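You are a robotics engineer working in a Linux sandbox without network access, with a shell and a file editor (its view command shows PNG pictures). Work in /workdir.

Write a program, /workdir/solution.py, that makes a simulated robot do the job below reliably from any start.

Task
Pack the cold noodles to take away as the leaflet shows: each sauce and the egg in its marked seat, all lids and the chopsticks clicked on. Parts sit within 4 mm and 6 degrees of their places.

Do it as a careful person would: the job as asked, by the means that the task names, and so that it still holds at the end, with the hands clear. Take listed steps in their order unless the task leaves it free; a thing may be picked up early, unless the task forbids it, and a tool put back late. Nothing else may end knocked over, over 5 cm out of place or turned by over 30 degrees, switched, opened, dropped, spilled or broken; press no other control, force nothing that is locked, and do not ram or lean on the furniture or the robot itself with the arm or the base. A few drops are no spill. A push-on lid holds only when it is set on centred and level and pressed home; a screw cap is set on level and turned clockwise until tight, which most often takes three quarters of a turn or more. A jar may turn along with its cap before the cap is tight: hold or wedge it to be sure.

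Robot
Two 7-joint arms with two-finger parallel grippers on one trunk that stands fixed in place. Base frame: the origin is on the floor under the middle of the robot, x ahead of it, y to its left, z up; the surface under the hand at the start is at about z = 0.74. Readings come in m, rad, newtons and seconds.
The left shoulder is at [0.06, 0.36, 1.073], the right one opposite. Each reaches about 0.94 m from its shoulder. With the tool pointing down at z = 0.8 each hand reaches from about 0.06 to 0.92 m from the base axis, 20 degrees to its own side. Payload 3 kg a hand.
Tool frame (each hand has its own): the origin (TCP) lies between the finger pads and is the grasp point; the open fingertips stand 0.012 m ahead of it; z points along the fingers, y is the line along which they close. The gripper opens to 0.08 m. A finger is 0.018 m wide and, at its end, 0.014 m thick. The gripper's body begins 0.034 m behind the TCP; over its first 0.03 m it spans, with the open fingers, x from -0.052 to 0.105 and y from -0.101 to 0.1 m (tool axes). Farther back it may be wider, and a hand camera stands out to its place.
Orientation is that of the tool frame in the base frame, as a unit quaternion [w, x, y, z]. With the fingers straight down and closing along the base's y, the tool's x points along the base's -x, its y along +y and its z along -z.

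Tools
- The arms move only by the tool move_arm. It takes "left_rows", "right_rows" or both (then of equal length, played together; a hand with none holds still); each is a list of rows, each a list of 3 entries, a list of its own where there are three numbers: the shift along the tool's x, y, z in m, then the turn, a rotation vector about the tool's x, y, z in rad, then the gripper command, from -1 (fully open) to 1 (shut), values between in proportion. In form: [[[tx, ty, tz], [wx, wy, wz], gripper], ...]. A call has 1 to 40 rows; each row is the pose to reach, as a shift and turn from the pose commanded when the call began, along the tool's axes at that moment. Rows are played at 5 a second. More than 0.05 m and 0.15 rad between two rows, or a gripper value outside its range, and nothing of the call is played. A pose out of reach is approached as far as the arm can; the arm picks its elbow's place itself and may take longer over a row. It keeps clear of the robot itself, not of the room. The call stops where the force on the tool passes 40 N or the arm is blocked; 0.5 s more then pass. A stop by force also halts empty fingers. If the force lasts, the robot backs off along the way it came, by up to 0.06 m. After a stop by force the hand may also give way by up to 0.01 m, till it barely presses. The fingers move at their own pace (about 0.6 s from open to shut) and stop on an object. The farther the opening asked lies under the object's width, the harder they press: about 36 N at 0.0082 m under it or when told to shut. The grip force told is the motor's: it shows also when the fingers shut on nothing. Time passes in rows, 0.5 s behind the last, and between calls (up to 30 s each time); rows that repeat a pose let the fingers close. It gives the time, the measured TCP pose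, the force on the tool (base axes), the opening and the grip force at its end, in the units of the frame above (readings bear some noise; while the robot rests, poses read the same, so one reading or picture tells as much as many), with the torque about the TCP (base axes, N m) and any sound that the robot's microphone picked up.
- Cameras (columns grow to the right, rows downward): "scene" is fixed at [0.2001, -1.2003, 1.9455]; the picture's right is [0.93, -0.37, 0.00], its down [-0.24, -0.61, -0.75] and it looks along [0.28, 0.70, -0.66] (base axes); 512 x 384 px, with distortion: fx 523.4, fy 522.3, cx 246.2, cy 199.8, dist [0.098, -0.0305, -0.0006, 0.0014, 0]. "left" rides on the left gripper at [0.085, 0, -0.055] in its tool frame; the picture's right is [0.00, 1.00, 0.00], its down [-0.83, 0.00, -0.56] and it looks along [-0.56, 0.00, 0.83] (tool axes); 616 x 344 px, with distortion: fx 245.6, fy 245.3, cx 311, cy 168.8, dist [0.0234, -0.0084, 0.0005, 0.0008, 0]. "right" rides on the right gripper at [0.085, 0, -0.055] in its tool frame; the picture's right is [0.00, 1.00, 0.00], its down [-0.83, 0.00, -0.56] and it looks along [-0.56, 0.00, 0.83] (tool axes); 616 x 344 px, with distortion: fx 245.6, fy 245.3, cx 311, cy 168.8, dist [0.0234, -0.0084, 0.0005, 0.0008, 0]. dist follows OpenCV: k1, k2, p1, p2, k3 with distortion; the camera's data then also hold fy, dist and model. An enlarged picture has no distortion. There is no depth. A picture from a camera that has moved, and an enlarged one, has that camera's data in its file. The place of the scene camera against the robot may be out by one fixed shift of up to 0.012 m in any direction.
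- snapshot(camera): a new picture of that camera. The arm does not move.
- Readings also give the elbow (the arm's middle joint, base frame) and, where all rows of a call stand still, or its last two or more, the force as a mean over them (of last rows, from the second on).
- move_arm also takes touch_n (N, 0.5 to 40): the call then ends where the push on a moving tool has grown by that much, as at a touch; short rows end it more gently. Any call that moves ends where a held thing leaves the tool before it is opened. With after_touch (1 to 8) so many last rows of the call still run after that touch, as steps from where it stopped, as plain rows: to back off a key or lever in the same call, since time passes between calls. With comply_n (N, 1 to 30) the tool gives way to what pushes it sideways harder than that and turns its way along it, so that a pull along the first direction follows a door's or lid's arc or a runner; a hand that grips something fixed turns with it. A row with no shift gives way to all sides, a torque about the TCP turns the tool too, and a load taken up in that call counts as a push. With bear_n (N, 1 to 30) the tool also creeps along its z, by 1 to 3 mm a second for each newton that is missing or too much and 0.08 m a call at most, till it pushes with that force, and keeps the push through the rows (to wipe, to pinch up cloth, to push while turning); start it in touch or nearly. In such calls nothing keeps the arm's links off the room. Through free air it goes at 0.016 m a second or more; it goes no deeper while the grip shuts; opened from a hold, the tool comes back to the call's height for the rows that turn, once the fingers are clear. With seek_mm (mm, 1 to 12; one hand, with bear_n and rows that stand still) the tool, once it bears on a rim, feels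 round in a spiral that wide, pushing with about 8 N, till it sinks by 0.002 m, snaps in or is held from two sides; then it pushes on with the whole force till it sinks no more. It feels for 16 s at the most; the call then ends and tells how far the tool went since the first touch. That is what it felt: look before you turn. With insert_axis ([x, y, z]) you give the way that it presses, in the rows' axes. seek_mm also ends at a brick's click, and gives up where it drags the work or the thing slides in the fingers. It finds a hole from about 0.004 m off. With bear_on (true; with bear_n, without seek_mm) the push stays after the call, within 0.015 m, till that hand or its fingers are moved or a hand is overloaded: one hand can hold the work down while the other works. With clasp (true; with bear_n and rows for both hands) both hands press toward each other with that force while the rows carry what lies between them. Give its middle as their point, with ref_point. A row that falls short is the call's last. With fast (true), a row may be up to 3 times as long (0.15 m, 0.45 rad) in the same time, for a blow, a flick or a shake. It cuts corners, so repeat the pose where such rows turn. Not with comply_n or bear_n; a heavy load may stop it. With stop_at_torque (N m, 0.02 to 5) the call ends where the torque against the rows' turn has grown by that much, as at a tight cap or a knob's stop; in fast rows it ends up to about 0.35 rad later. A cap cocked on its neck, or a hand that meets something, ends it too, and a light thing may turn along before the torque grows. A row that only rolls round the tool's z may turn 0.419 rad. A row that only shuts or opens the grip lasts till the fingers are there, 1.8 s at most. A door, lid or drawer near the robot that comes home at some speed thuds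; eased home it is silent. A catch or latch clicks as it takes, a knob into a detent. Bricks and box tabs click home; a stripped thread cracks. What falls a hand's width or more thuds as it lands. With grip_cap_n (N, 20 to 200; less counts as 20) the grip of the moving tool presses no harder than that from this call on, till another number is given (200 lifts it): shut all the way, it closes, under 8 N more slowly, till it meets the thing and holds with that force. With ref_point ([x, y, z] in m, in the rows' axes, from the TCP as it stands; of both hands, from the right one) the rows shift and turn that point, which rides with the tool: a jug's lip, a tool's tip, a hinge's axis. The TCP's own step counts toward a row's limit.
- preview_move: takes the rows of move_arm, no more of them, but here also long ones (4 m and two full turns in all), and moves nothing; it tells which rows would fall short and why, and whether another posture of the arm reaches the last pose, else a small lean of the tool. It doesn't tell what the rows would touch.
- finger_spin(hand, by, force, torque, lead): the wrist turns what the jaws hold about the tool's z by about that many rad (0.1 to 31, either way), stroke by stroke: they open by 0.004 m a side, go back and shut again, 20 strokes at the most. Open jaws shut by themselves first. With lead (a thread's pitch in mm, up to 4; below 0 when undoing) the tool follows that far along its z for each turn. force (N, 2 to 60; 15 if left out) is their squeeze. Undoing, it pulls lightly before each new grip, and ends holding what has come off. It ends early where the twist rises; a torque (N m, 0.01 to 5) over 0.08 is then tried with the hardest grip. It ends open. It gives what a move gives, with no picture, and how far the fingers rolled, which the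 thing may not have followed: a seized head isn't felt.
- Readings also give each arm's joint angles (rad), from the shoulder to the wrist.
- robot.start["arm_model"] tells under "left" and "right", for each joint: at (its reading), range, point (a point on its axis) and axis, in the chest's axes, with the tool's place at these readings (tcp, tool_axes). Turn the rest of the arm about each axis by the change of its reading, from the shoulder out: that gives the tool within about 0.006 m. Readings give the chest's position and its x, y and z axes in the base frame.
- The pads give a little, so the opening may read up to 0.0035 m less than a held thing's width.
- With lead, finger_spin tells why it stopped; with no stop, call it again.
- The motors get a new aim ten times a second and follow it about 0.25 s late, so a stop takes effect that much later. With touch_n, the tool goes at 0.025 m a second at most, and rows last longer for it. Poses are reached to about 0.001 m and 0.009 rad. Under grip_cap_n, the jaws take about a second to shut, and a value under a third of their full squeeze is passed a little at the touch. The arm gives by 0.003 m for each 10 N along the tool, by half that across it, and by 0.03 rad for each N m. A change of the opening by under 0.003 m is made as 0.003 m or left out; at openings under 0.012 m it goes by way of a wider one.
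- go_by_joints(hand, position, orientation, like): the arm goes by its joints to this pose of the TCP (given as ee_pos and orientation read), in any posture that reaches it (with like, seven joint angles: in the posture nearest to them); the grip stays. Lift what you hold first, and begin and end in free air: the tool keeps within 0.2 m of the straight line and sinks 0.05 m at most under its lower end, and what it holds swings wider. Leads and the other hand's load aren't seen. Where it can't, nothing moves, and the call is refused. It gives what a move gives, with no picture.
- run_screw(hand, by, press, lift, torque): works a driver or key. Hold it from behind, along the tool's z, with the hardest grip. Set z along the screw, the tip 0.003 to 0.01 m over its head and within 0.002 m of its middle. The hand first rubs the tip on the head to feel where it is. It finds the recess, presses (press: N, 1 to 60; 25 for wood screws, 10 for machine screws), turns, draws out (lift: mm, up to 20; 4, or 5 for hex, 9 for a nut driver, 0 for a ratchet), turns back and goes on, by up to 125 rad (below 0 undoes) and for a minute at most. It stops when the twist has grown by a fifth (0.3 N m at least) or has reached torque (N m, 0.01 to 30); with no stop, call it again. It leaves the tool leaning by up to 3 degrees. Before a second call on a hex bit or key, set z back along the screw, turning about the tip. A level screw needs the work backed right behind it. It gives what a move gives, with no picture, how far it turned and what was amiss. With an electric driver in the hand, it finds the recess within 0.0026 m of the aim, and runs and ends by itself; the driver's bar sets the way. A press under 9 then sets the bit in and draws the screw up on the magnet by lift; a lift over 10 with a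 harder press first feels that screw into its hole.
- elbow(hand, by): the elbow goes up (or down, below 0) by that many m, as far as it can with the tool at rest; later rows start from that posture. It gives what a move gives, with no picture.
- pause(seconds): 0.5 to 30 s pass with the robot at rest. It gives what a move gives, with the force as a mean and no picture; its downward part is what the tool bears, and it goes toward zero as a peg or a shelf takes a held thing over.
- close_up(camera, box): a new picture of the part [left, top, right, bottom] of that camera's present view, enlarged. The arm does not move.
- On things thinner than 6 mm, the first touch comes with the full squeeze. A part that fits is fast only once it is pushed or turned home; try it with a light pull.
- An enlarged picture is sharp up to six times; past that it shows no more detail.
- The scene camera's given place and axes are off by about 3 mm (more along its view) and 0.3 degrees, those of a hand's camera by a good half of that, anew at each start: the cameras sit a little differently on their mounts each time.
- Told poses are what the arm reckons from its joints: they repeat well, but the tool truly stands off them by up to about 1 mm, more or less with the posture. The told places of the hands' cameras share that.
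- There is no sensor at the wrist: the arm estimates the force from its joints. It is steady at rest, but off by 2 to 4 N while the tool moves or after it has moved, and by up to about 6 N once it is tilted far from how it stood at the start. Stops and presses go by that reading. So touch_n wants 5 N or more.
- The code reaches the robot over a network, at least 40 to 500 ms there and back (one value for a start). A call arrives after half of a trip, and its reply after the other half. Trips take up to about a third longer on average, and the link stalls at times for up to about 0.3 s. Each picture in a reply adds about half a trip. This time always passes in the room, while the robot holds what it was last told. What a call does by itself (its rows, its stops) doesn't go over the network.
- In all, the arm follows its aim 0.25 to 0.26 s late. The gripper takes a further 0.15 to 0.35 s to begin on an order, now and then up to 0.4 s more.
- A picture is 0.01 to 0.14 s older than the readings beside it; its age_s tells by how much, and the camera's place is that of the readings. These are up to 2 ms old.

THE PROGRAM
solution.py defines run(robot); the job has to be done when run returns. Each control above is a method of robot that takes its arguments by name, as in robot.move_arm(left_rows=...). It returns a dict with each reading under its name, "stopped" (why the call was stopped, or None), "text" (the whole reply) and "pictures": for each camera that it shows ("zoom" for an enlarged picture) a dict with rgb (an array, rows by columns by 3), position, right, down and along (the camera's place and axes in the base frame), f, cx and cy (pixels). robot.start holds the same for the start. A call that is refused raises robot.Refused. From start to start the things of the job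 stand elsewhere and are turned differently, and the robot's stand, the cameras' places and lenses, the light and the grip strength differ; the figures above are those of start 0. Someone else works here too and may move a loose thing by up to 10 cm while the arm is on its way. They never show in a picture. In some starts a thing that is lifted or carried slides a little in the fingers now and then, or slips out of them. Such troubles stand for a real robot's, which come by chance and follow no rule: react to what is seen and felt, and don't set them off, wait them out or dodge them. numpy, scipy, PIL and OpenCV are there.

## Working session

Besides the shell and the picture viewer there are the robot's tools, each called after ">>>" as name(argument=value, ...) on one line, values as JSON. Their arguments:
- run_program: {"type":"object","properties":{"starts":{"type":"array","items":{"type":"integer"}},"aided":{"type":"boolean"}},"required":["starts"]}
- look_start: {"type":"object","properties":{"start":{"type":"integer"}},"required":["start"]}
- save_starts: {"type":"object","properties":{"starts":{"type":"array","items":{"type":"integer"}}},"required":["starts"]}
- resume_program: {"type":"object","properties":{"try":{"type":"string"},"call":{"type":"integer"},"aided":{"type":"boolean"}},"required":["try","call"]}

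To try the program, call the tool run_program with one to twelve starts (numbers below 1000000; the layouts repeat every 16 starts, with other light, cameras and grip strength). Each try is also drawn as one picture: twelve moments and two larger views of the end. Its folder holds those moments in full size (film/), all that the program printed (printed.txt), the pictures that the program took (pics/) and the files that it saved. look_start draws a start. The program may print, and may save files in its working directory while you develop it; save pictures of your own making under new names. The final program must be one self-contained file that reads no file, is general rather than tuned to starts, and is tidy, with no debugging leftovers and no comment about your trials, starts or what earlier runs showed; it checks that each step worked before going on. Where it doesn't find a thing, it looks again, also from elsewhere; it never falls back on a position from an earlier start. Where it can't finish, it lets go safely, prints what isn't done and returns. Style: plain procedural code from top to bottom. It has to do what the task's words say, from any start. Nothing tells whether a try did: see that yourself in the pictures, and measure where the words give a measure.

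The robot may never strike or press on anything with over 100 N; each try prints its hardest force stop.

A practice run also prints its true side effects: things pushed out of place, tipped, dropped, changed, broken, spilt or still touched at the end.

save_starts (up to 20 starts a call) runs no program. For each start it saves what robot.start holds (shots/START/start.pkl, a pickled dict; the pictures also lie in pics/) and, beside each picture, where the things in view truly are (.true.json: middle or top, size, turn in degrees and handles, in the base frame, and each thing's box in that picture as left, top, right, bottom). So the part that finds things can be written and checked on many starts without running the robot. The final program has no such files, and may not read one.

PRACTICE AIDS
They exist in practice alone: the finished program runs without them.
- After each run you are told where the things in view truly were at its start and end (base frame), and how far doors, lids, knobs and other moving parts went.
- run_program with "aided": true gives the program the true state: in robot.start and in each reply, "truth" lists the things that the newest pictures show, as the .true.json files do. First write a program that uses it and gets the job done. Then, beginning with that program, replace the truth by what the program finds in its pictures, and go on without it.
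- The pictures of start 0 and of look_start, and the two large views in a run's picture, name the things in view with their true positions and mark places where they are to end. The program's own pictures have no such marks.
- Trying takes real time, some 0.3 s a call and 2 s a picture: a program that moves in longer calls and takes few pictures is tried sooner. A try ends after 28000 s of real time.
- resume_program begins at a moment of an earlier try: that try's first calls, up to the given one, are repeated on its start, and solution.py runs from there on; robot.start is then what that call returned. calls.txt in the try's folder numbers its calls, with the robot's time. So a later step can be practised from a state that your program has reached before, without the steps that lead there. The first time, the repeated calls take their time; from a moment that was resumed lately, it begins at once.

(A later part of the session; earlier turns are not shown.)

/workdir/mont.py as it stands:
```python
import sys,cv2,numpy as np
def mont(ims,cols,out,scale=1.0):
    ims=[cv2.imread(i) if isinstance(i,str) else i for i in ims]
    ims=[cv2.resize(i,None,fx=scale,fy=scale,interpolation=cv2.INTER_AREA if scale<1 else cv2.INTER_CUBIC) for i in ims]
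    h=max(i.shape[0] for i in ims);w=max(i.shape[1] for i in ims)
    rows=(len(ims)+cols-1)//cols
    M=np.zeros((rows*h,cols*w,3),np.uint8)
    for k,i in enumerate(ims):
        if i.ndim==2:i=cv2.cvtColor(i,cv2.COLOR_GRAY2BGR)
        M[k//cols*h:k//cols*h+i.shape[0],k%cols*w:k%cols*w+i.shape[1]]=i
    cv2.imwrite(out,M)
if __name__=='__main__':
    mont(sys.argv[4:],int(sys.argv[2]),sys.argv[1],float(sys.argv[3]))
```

View /workdir/v/sc.png

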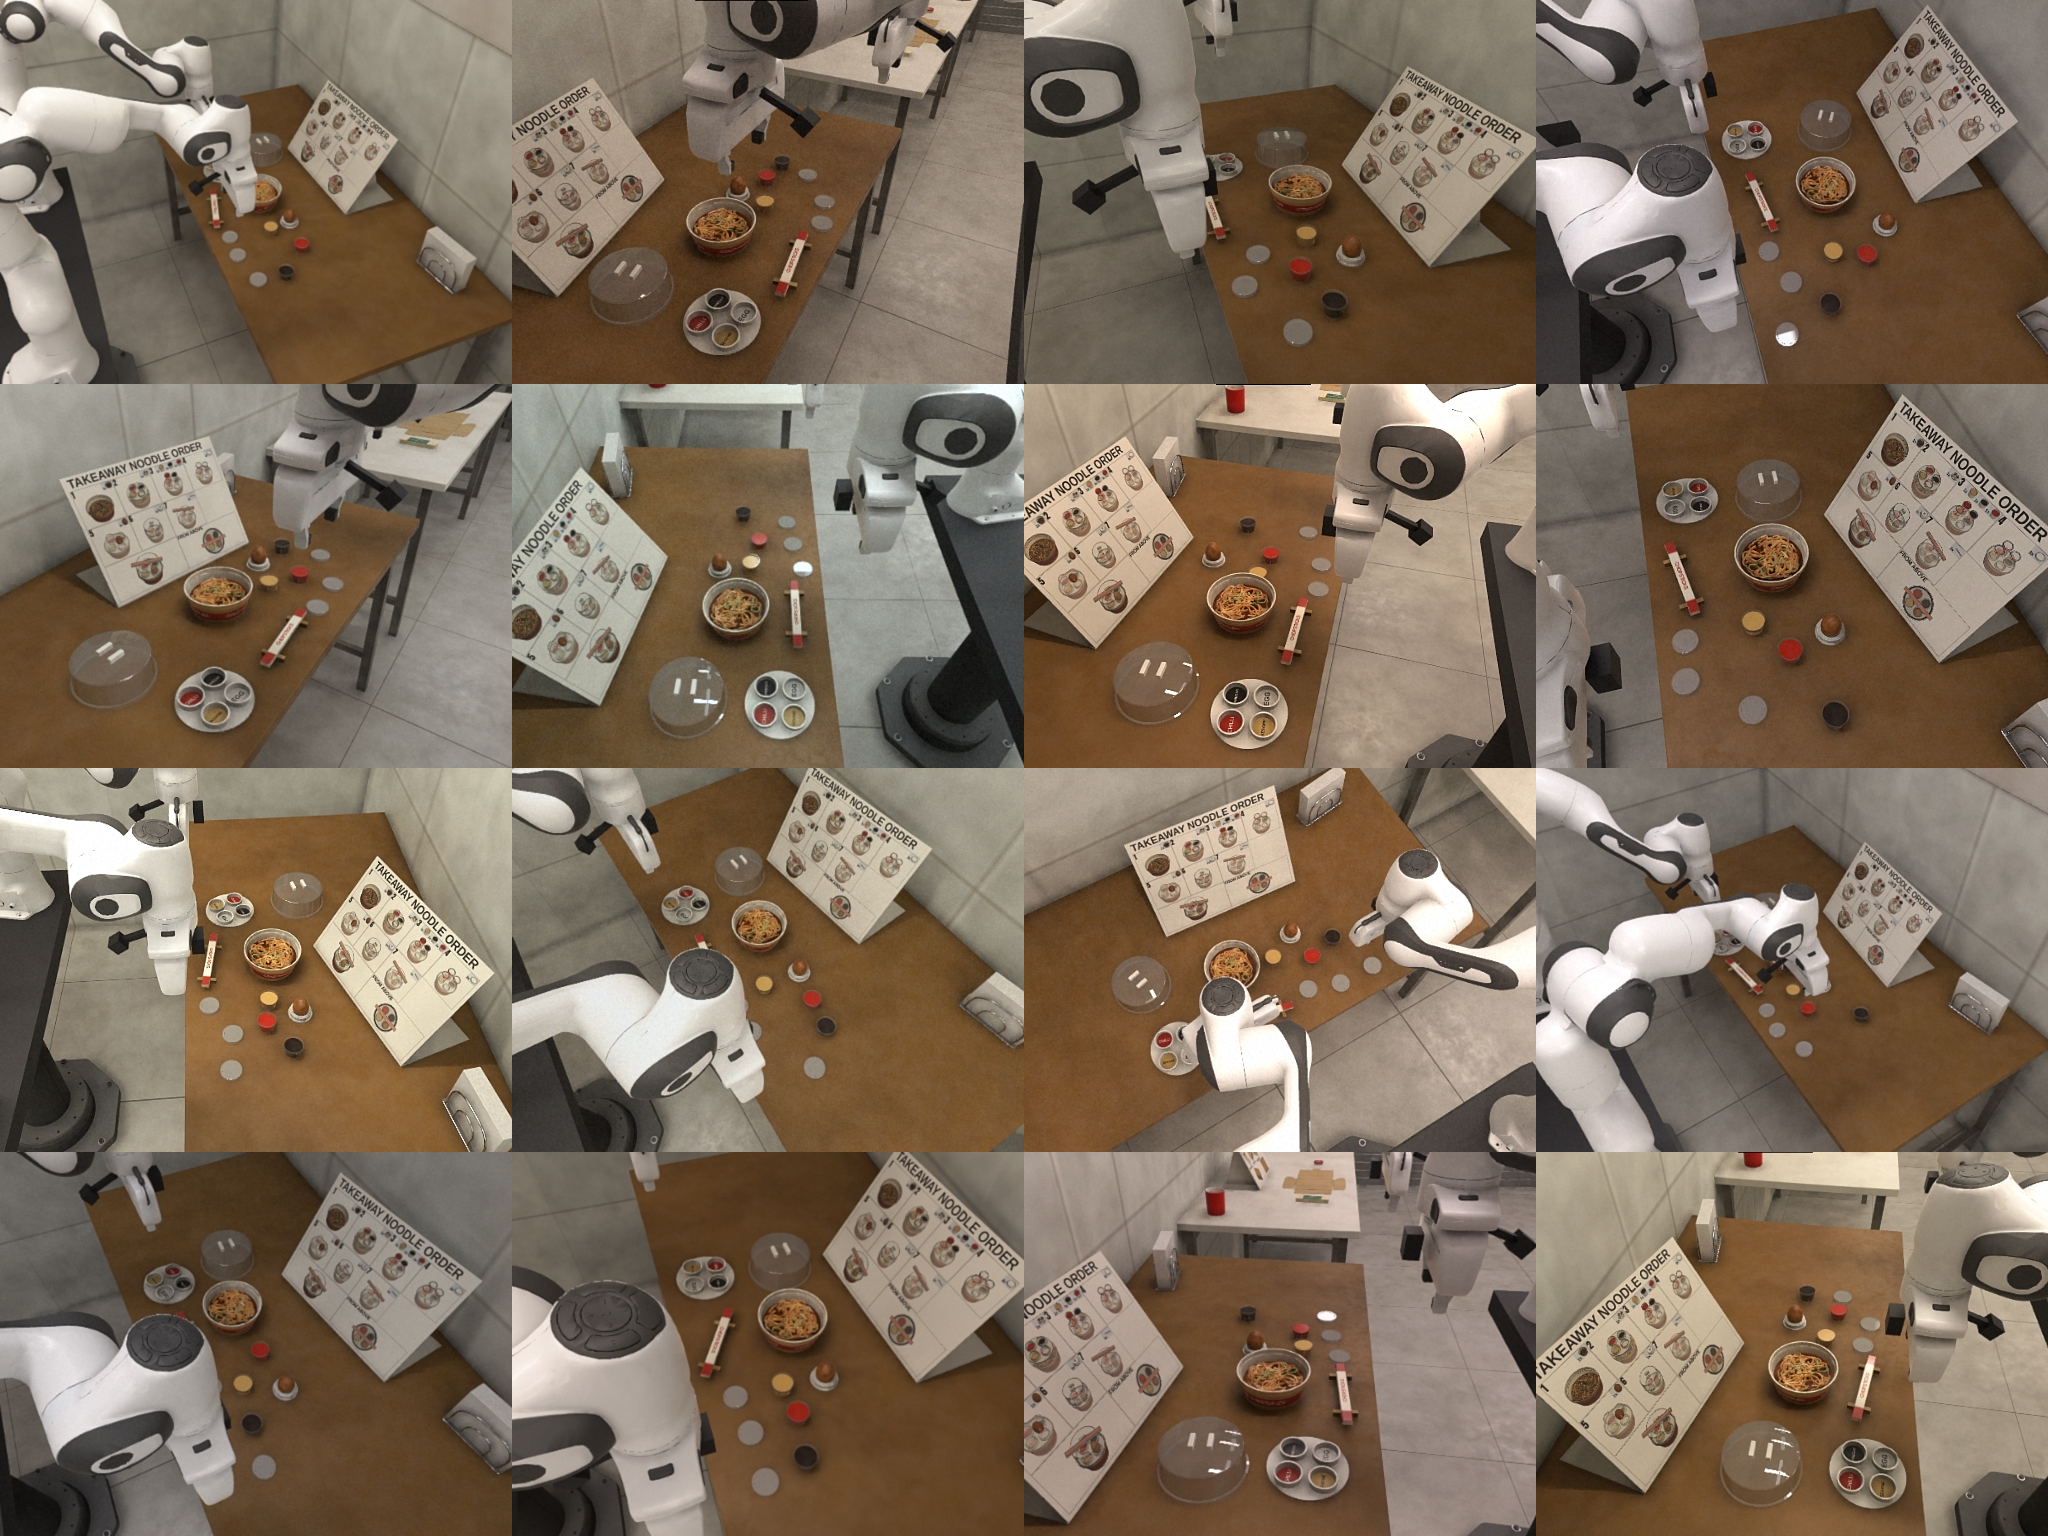

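```bash
cd /workdir; cat > base.py <<'E'
import numpy as np, cv2, pickle
from scipy.spatial.transform import Rotation as Rot
S={}
def init(robot):
    S['robot']=robot; S['last']=robot.start; S['cmd']={}; S['grip']={'left':-1.,'right':-1.}
    for h in ('left','right'):
        S['cmd'][h]=pose(h)
        S['grip'][h]=float(np.clip(1-robot.start[h+'_grip_width']/0.04,-1,1))
def pose(h):
    r=S['last']; q=r[h+'_orientation']
    return np.array(r[h+'_ee_pos']),Rot.from_quat([q[1],q[2],q[3],q[0]])
def down(yaw=0,pitch=0):
    return Rot.from_euler('z',yaw,degrees=True)*Rot.from_euler('y',180-pitch,degrees=True)
def go(h,p,R=None,g=None,step=0.045,hold=0,**kw):
    p0,R0=S['cmd'][h]
    R=R0 if R is None else R
    if g is not None: S['grip'][h]=g
    d=R0.inv().apply(np.array(p)-p0); w=(R0.inv()*R).as_rotvec()
    n=int(max(1,np.ceil(np.linalg.norm(d)/step),np.ceil(np.linalg.norm(w)/0.14)))
    rows=[[list(map(float,d*k/n)),list(map(float,w*k/n)),float(S['grip'][h])] for k in list(range(1,n+1))+[n]*hold]
    r=S['robot'].move_arm(**{h+'_rows':rows},**kw)
    S['last']=r
    S['cmd'][h]=(np.array(p,float),R) if not r['stopped'] else pose(h)
    return r
def save(name,pic):
    cv2.imwrite(name+'.png',pic['rgb'][:,:,::-1]); pickle.dump(pic,open(name+'.pkl','wb'))
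E
cat > explore1.py <<'E'
def run(robot):
    init(robot)
    r=go('left',[0.76,0.05,1.0],down(0,25))
    print(r['text']); print(r.keys(), r['pictures'].keys())
    r=robot.snapshot(camera='left'); print(r['text'],r['pictures'].keys()); save('leaf',r['pictures']['left'])
    k=0
    for b in ([130,120,330,344],[290,120,490,344]):
        r=robot.close_up(camera='left',box=b); print(r['text']); save('leafz%d'%k,r['pictures']['zoom']); k+=1
        print({a:(v.shape if a=='rgb' else v) for a,v in r['pictures']['zoom'].items()})
    r=go('left',[0.72,0.26,0.9],down(0,0))
    r=robot.snapshot(camera='left'); save('ins',r['pictures']['left'])
    r=go('left',[0.6,0.26,0.86],down(0,0))
    r=robot.snapshot(camera='left'); save('ins2',r['pictures']['left'])
    r=go('left',[0.8,0.30,0.9],down(0,0))
    r=robot.snapshot(camera='left'); save('dome',r['pictures']['left'])
    r=go('left',[0.72,0.05,0.9],down(0,0))
    r=robot.snapshot(camera='left'); save('bowl',r['pictures']['left'])
    r=go('left',[0.56,0.05,0.85],down(0,0))
    r=robot.snapshot(camera='left'); save('chop',r['pictures']['left'])
    r=go('left',[0.56,0.25,1.0],down(0,0))
    r=go('right',[0.72,-0.1,0.85],down(0,0))
    r=robot.snapshot(camera='right'); save('cup',r['pictures']['right'])
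    r=go('right',[0.56,-0.12,0.80],down(0,0))
    r=robot.snapshot(camera='right'); save('lid',r['pictures']['right'])
E
cat base.py explore1.py > solution.py
```

```text
(no output)
```

>>> run_program(starts=[0], aided=true)

```text
start 0: the program ran to its end; ended at 16 s after 19 calls; force stops 0; side effects: none; picture: runs/003_start0/film.png
truly, at the start (base frame, m): takeaway bowl middle [0.752, 0.051, 0.771], turned -103.0 degrees; sauce insert middle [0.695, 0.259, 0.748], turned -88.0 degrees; chilli oil cup middle [0.787, -0.208, 0.755], turned -102.0 degrees; vinegar cup middle [0.694, -0.293, 0.755], turned -62.0 degrees; sesame paste cup middle [0.729, -0.102, 0.755], turned -100.0 degrees; tea egg middle [0.804, -0.086, 0.771], turned -90.0 degrees; cup lid middle [0.595, -0.081, 0.744], turned -89.0 degrees; cup lid middle [0.59, -0.163, 0.744], turned -81.0 degrees; cup lid middle [0.611, -0.277, 0.744], turned -118.0 degrees; dome lid middle [0.872, 0.302, 0.775], turned -85.0 degrees; chopstick pack middle [0.593, 0.057, 0.757], turned -105.0 degrees; chopstick rest middle [0.592, 0.052, 0.746], turned -105.0 degrees; egg stand middle [0.804, -0.086, 0.747], turned -90.0 degrees
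truly, at the end (base frame, m): takeaway bowl middle [0.752, 0.051, 0.771], turned -103.0 degrees; sauce insert middle [0.695, 0.259, 0.748], turned -88.0 degrees; chilli oil cup middle [0.787, -0.208, 0.755], turned -102.0 degrees; vinegar cup middle [0.694, -0.293, 0.755], turned -62.0 degrees; sesame paste cup middle [0.729, -0.102, 0.755], turned -100.0 degrees; tea egg middle [0.804, -0.086, 0.771], turned -90.0 degrees; cup lid middle [0.595, -0.081, 0.744], turned -89.0 degrees; cup lid middle [0.59, -0.163, 0.744], turned -81.0 degrees; cup lid middle [0.611, -0.277, 0.744], turned -118.0 degrees; dome lid middle [0.872, 0.302, 0.775], turned -85.0 degrees; chopstick pack middle [0.593, 0.057, 0.757], turned -105.0 degrees; chopstick rest middle [0.592, 0.052, 0.746], turned -105.0 degrees; egg stand middle [0.804, -0.086, 0.747], turned -90.0 degrees
time: 1.6
left_ee_pos: [0.7597, 0.0502, 1.0003]
left_orientation: [0.216, 0.0, 0.976, 0.001]
left_contact_force: [-0.3, 2.5, 2.2]
left_moment: [-0.21, 0.07, 0.1]
left_grip_width: 0.0801
left_finger_force: 0.1
left_joint angles: [0.408, 0.562, 0.033, 1.578, -0.34, 0.63, 0.67]
left_elbow: [0.278, 0.263, 1.296]
right_ee_pos: [0.5364, -0.2706, 1.0793]
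right_orientation: [0.001, 0.0, 1.0, 0.0]
right_contact_force: [-2.6, 0.1, 1.5]
right_moment: [-0.03, -0.3, -0.09]
right_grip_width: 0.0801
right_finger_force: 0.2
right_joint angles: [0.094, -0.192, 0.087, 2.265, 0.019, 1.066, 0.171]
right_elbow: [0.079, -0.3512, 1.399]
left joints allow a turn about the tool's z of: [4.538, -2.094]
chest position: [-0.0003, -0.0, 1.0729]
chest axes: [[1.0, -0.0001, 0.0002], [0.0001, 1.0, -0.0001], [-0.0002, 0.0001, 1.0]]
dict_keys(['stopped', 'text', 'time', 'left_ee_pos', 'left_orientation', 'left_contact_force', 'left_moment', 'left_grip_width', 'left_finger_force', 'left_joint angles', 'left_elbow', 'right_ee_pos', 'right_orientation', 'right_contact_force', 'right_moment', 'right_grip_width', 'right_finger_force', 'right_joint angles', 'right_elbow', "left joints allow a turn about the tool's z of", 'chest position', 'chest axes', 'truth', 'pictures']) dict_keys([])
taken dict_keys(['left'])
1.56 times; it has an f, cx and cy of its own
{'position': array([0.6578, 0.0498, 1.0132]), 'right': array([0.0018, 1.    , 0.0013]), 'down': array([ 0.5112, -0.002 ,  0.8594]), 'along': array([ 0.8594, -0.0009, -0.5112]), 'f': 382.7, 'cx': 432.9, 'cy': 76.0, 'age_s': 0.108, 'rgb': (346, 616, 3)}
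1.56 times; it has an f, cx and cy of its own
{'position': array([0.6579, 0.0503, 1.0134]), 'right': array([1.8e-03, 1.0e+00, 6.0e-04]), 'down': array([ 0.51  , -0.0014,  0.8601]), 'along': array([ 0.8601, -0.0012, -0.51  ]), 'f': 382.7, 'cx': 186.5, 'cy': 76.0, 'age_s': 0.129, 'rgb': (346, 616, 3)}
```

```bash
cd /workdir; ls -R runs/003_start0 | head -80; cat runs/003_start0/calls.txt
```

```text
runs/003_start0:
bowl.pkl
bowl.png
calls.txt
chop.pkl
chop.png
cup.pkl
cup.png
dome.pkl
dome.png
film
film.png
ins.pkl
ins.png
ins2.pkl
ins2.png
leaf.pkl
leaf.png
leafz0.pkl
leafz0.png
leafz1.pkl
leafz1.png
lid.pkl
lid.png
pics
printed.txt
solution.py

runs/003_start0/film:
00_0s.png
01_0s.png
02_5s.png
03_5s.png
04_5s.png
05_10s.png
06_10s.png
07_16s.png
08_16s.png
09_16s.png
10_16s.png
11_16s.png

runs/003_start0/pics:
000_left.json
000_left.png
000_right.json
000_right.png
000_scene.json
000_scene.png
002_left.json
002_left.png
003_zoom.json
003_zoom.png
004_zoom.json
004_zoom.png
006_left.json
006_left.png
008_left.json
008_left.png
011_left.json
011_left.png
013_left.json
013_left.png
016_left.json
016_left.png
019_right.json
019_right.png
022_right.json
022_right.png
1 1.6 s move_arm
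2 1.6 s snapshot
3 1.7 s close_up
4 1.9 s close_up
5 3.7 s move_arm
6 3.8 s snapshot
7 5.0 s move_arm
8 5.0 s snapshot
9 6.7 s move_arm
10 6.7 s snapshot
11 8.6 s move_arm
12 8.6 s snapshot
13 10.1 s move_arm
14 10.1 s snapshot
15 12.0 s move_arm
16 14.1 s move_arm
17 14.2 s snapshot
18 15.6 s move_arm
19 15.7 s snapshot
```

View /workdir/runs/003_start0/film.png

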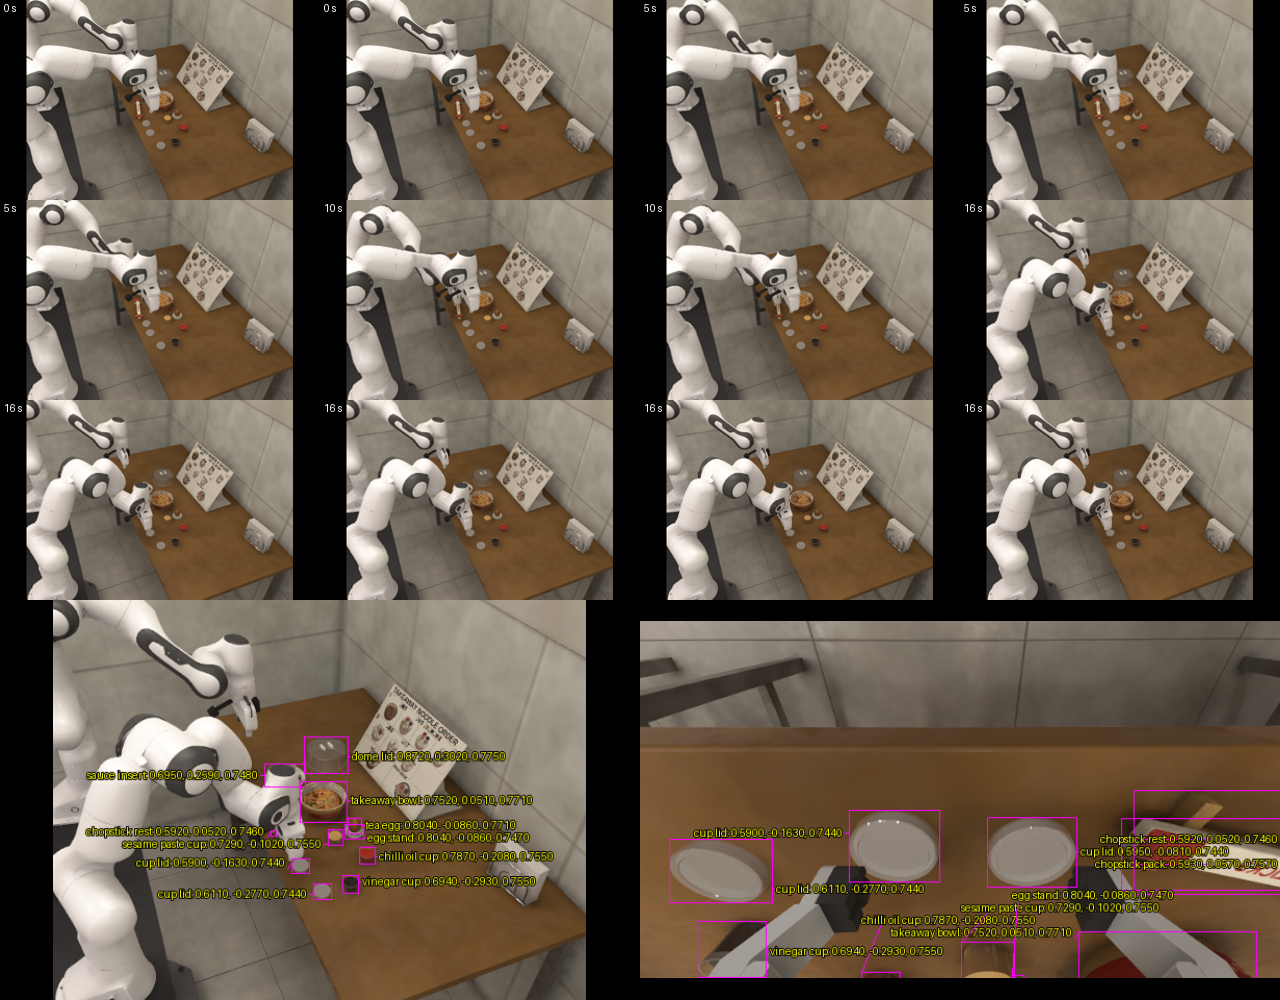

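```bash
cd /workdir/runs/003_start0; python3 ../../mont.py ../../v/a.png 3 1 leaf.png leafz0.png leafz1.png ins.png ins2.png dome.png bowl.png chop.png cup.png lid.png
```

```text
(no output)
```

View /workdir/v/a.png

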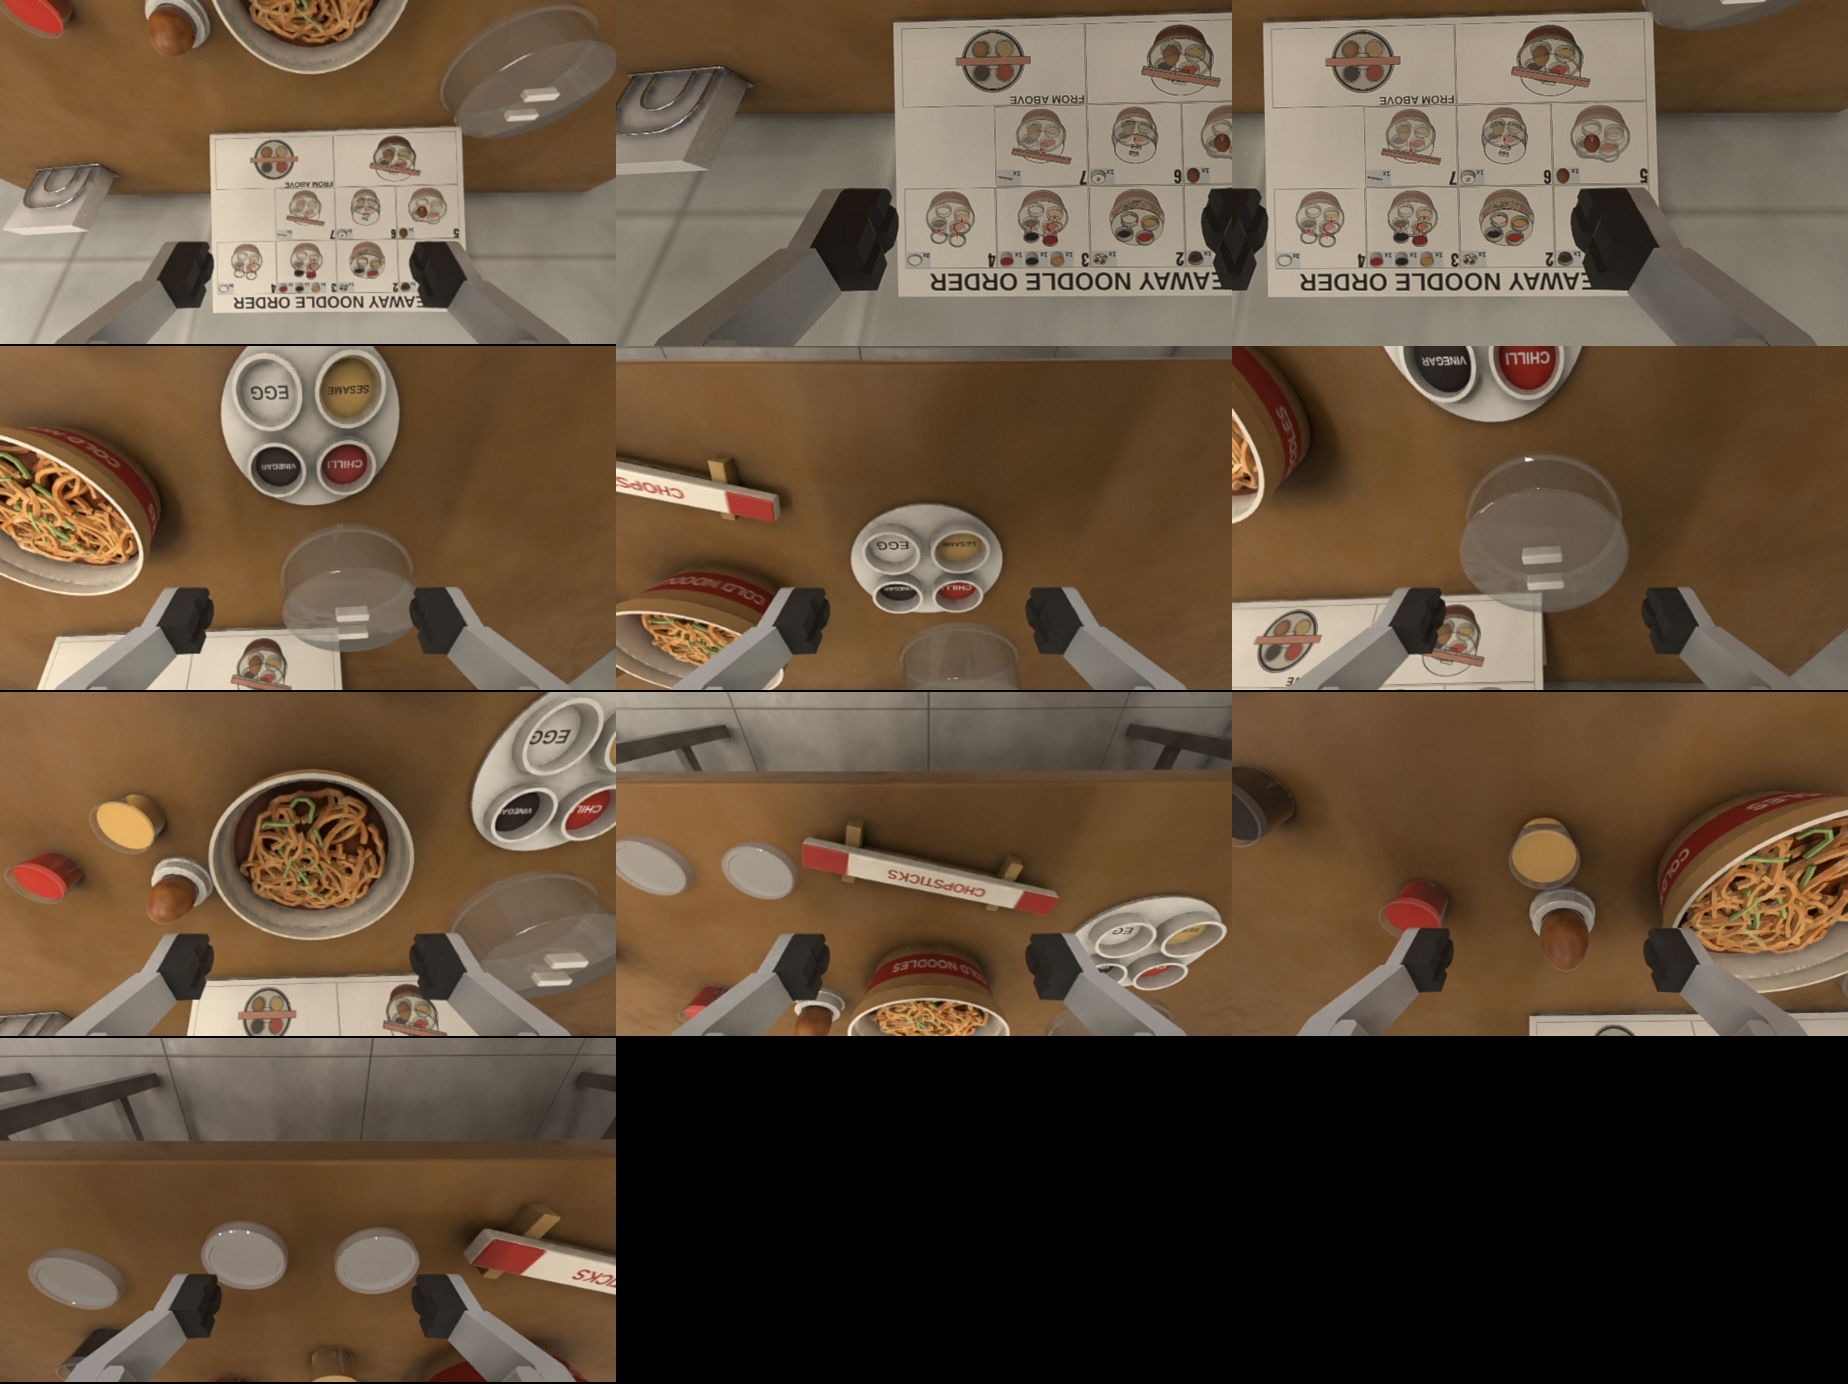

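```bash
cd /workdir; cat >> base.py <<'E'
def project(pic,P):
    d=np.atleast_2d(P)-pic['position']
    z=d@pic['along']; x=d@pic['right']/z; y=d@pic['down']/z
    if 'dist' in pic:
        k1,k2,p1,p2,k3=pic['dist']; r2=x*x+y*y; k=1+k1*r2+k2*r2*r2+k3*r2**3
        x,y=x*k+2*p1*x*y+p2*(r2+2*x*x),y*k+p1*(r2+2*y*y)+2*p2*x*y
    return np.stack([pic['f']*x+pic['cx'],pic.get('fy',pic['f'])*y+pic['cy']],-1)
def campose(h):
    p,R=pose(h)
    s=S['robot'].start['pictures'][h]
    c=dict(s); c['position']=p+R.apply([0.085,0,-0.055]); c['right']=R.apply([0,1,0]); c['down']=R.apply([-0.8272,0,-0.5619]); c['along']=R.apply([-0.5619,0,0.8272])
    return c
def zoom(h,P,rad,name):
    c=campose(h); u,v=project(c,P)[0]; s=c['f']*rad/((np.array(P)-c['position'])@c['along'])
    b=[max(0,u-s*1.79),max(0,v-s),min(616,u+s*1.79),min(344,v+s)]
    r=S['robot'].close_up(camera=h,box=[int(x) for x in b]); save(name,r['pictures']['zoom'])
def aim(h,P,dist,elev,yaw=0):
    "camera looks at P from dist at elevation elev"
    R=down(yaw,(90-elev)-34.2)
    al=R.apply([-0.5619,0,0.8272])
    return np.array(P)-al*dist-R.apply([0.085,0,-0.055]),R
E
cat > explore1.py <<'E'
def run(robot):
    init(robot)
    r=go('left',[0.76,0.05,1.0],down(0,25))
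    k=0
    for cx,cy,s in ((392,158,30),(274,158,30),(425,212,30),(366,212,30),(305,212,30),(367,267,30),(306,267,30),(245,267,30)):
        r=robot.close_up(camera='left',box=[int(cx-s*1.79),cy-s,int(cx+s*1.79),cy+s]); save('leafz%d'%k,r['pictures']['zoom']); k+=1
    r=go('left',[0.76,0.15,1.0],down(0,25))
    r=robot.close_up(camera='left',box=[310,235,420,298]); save('leafz%d'%k,r['pictures']['zoom']); k+=1
    go('left',[0.55,0.3,0.9],down(0,30))
    go('left',[0.56,0.28,0.79],down(0,45))
    r=robot.snapshot(camera='left'); save('l0',r['pictures']['left'])
    zoom('left',[0.695,0.259,0.75],0.05,'insside')
    zoom('left',[0.872,0.302,0.775],0.06,'domeside')
    zoom('left',[0.872,0.302,0.805],0.03,'domeside2')
    zoom('left',[0.752,0.051,0.775],0.06,'bowlside')
    go('left',[0.55,0.3,0.9],down(0,30))
    go('left',[0.8,0.30,0.92],down(0,0))
    zoom('left',[0.872,0.302,0.805],0.03,'dometop')
    go('left',[0.75,0.259,0.87],down(0,-15))
    zoom('left',[0.695,0.259,0.75],0.08,'instop')
    go('left',[0.6,0.30,1.0],down(0,0))
    go('right',[0.55,-0.2,0.9],down(0,30))
    go('right',[0.55,-0.2,0.79],down(0,45))
    r=robot.snapshot(camera='right'); save('r0',r['pictures']['right'])
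    zoom('right',[0.729,-0.102,0.755],0.03,'cupside')
    zoom('right',[0.787,-0.208,0.755],0.03,'cupside2')
    zoom('right',[0.59,-0.163,0.744],0.025,'lidside')
    zoom('right',[0.804,-0.086,0.77],0.04,'eggside')
    go('right',[0.55,-0.2,0.9],down(0,30))
    go('right',[0.75,0.05,0.9],down(0,0))
    zoom('right',[0.752,0.051,0.79],0.08,'bowltop')
    zoom('right',[0.82,0.051,0.79],0.025,'bowltop2')
E
cat base.py explore1.py > solution.py
```

```text
(no output)
```

>>> run_program(starts=[0], aided=true)

```text
start 0: the program ran to its end; ended at 24 s after 35 calls; force stops 0; side effects: none; picture: runs/004_start0/film.png
truly, at the start (base frame, m): takeaway bowl middle [0.752, 0.051, 0.771], turned -103.0 degrees; sauce insert middle [0.695, 0.259, 0.748], turned -88.0 degrees; chilli oil cup middle [0.787, -0.208, 0.755], turned -102.0 degrees; vinegar cup middle [0.694, -0.293, 0.755], turned -62.0 degrees; sesame paste cup middle [0.729, -0.102, 0.755], turned -100.0 degrees; tea egg middle [0.804, -0.086, 0.771], turned -90.0 degrees; cup lid middle [0.595, -0.081, 0.744], turned -89.0 degrees; cup lid middle [0.59, -0.163, 0.744], turned -81.0 degrees; cup lid middle [0.611, -0.277, 0.744], turned -118.0 degrees; dome lid middle [0.872, 0.302, 0.775], turned -85.0 degrees; chopstick pack middle [0.593, 0.057, 0.757], turned -105.0 degrees; chopstick rest middle [0.592, 0.052, 0.746], turned -105.0 degrees; egg stand middle [0.804, -0.086, 0.747], turned -90.0 degrees
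truly, at the end (base frame, m): takeaway bowl middle [0.752, 0.051, 0.771], turned -103.0 degrees; sauce insert middle [0.695, 0.259, 0.748], turned -88.0 degrees; chilli oil cup middle [0.787, -0.208, 0.755], turned -102.0 degrees; vinegar cup middle [0.694, -0.293, 0.755], turned -62.0 degrees; sesame paste cup middle [0.729, -0.102, 0.755], turned -100.0 degrees; tea egg middle [0.804, -0.086, 0.771], turned -90.0 degrees; cup lid middle [0.595, -0.081, 0.744], turned -89.0 degrees; cup lid middle [0.59, -0.163, 0.744], turned -81.0 degrees; cup lid middle [0.611, -0.277, 0.744], turned -118.0 degrees; dome lid middle [0.872, 0.302, 0.775], turned -85.0 degrees; chopstick pack middle [0.593, 0.057, 0.757], turned -105.0 degrees; egg stand middle [0.804, -0.086, 0.747], turned -90.0 degrees; chopstick rest middle [0.592, 0.052, 0.746], turned -105.0 degrees; leaflet middle [1.083, 0.092, 0.873], turned -88.0 degrees
```

```bash
cd /workdir/runs/004_start0; python3 - <<'E'
import sys; sys.path.insert(0,'/workdir')
from mont import *
ims=[cv2.imread(f'leafz{k}.png')[::-1,::-1] for k in (8,5,6,7,2,3,4,0,1)]
mont(ims,3,'/workdir/v/a.png')
mont([cv2.imread(n+'.png')[::-1,::-1] for n in 'l0 insside domeside domeside2 bowlside dometop instop r0 cupside cupside2 lidside eggside bowltop bowltop2'.split()],3,'/workdir/v/b.png')
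E
```

```text
(no output)
```

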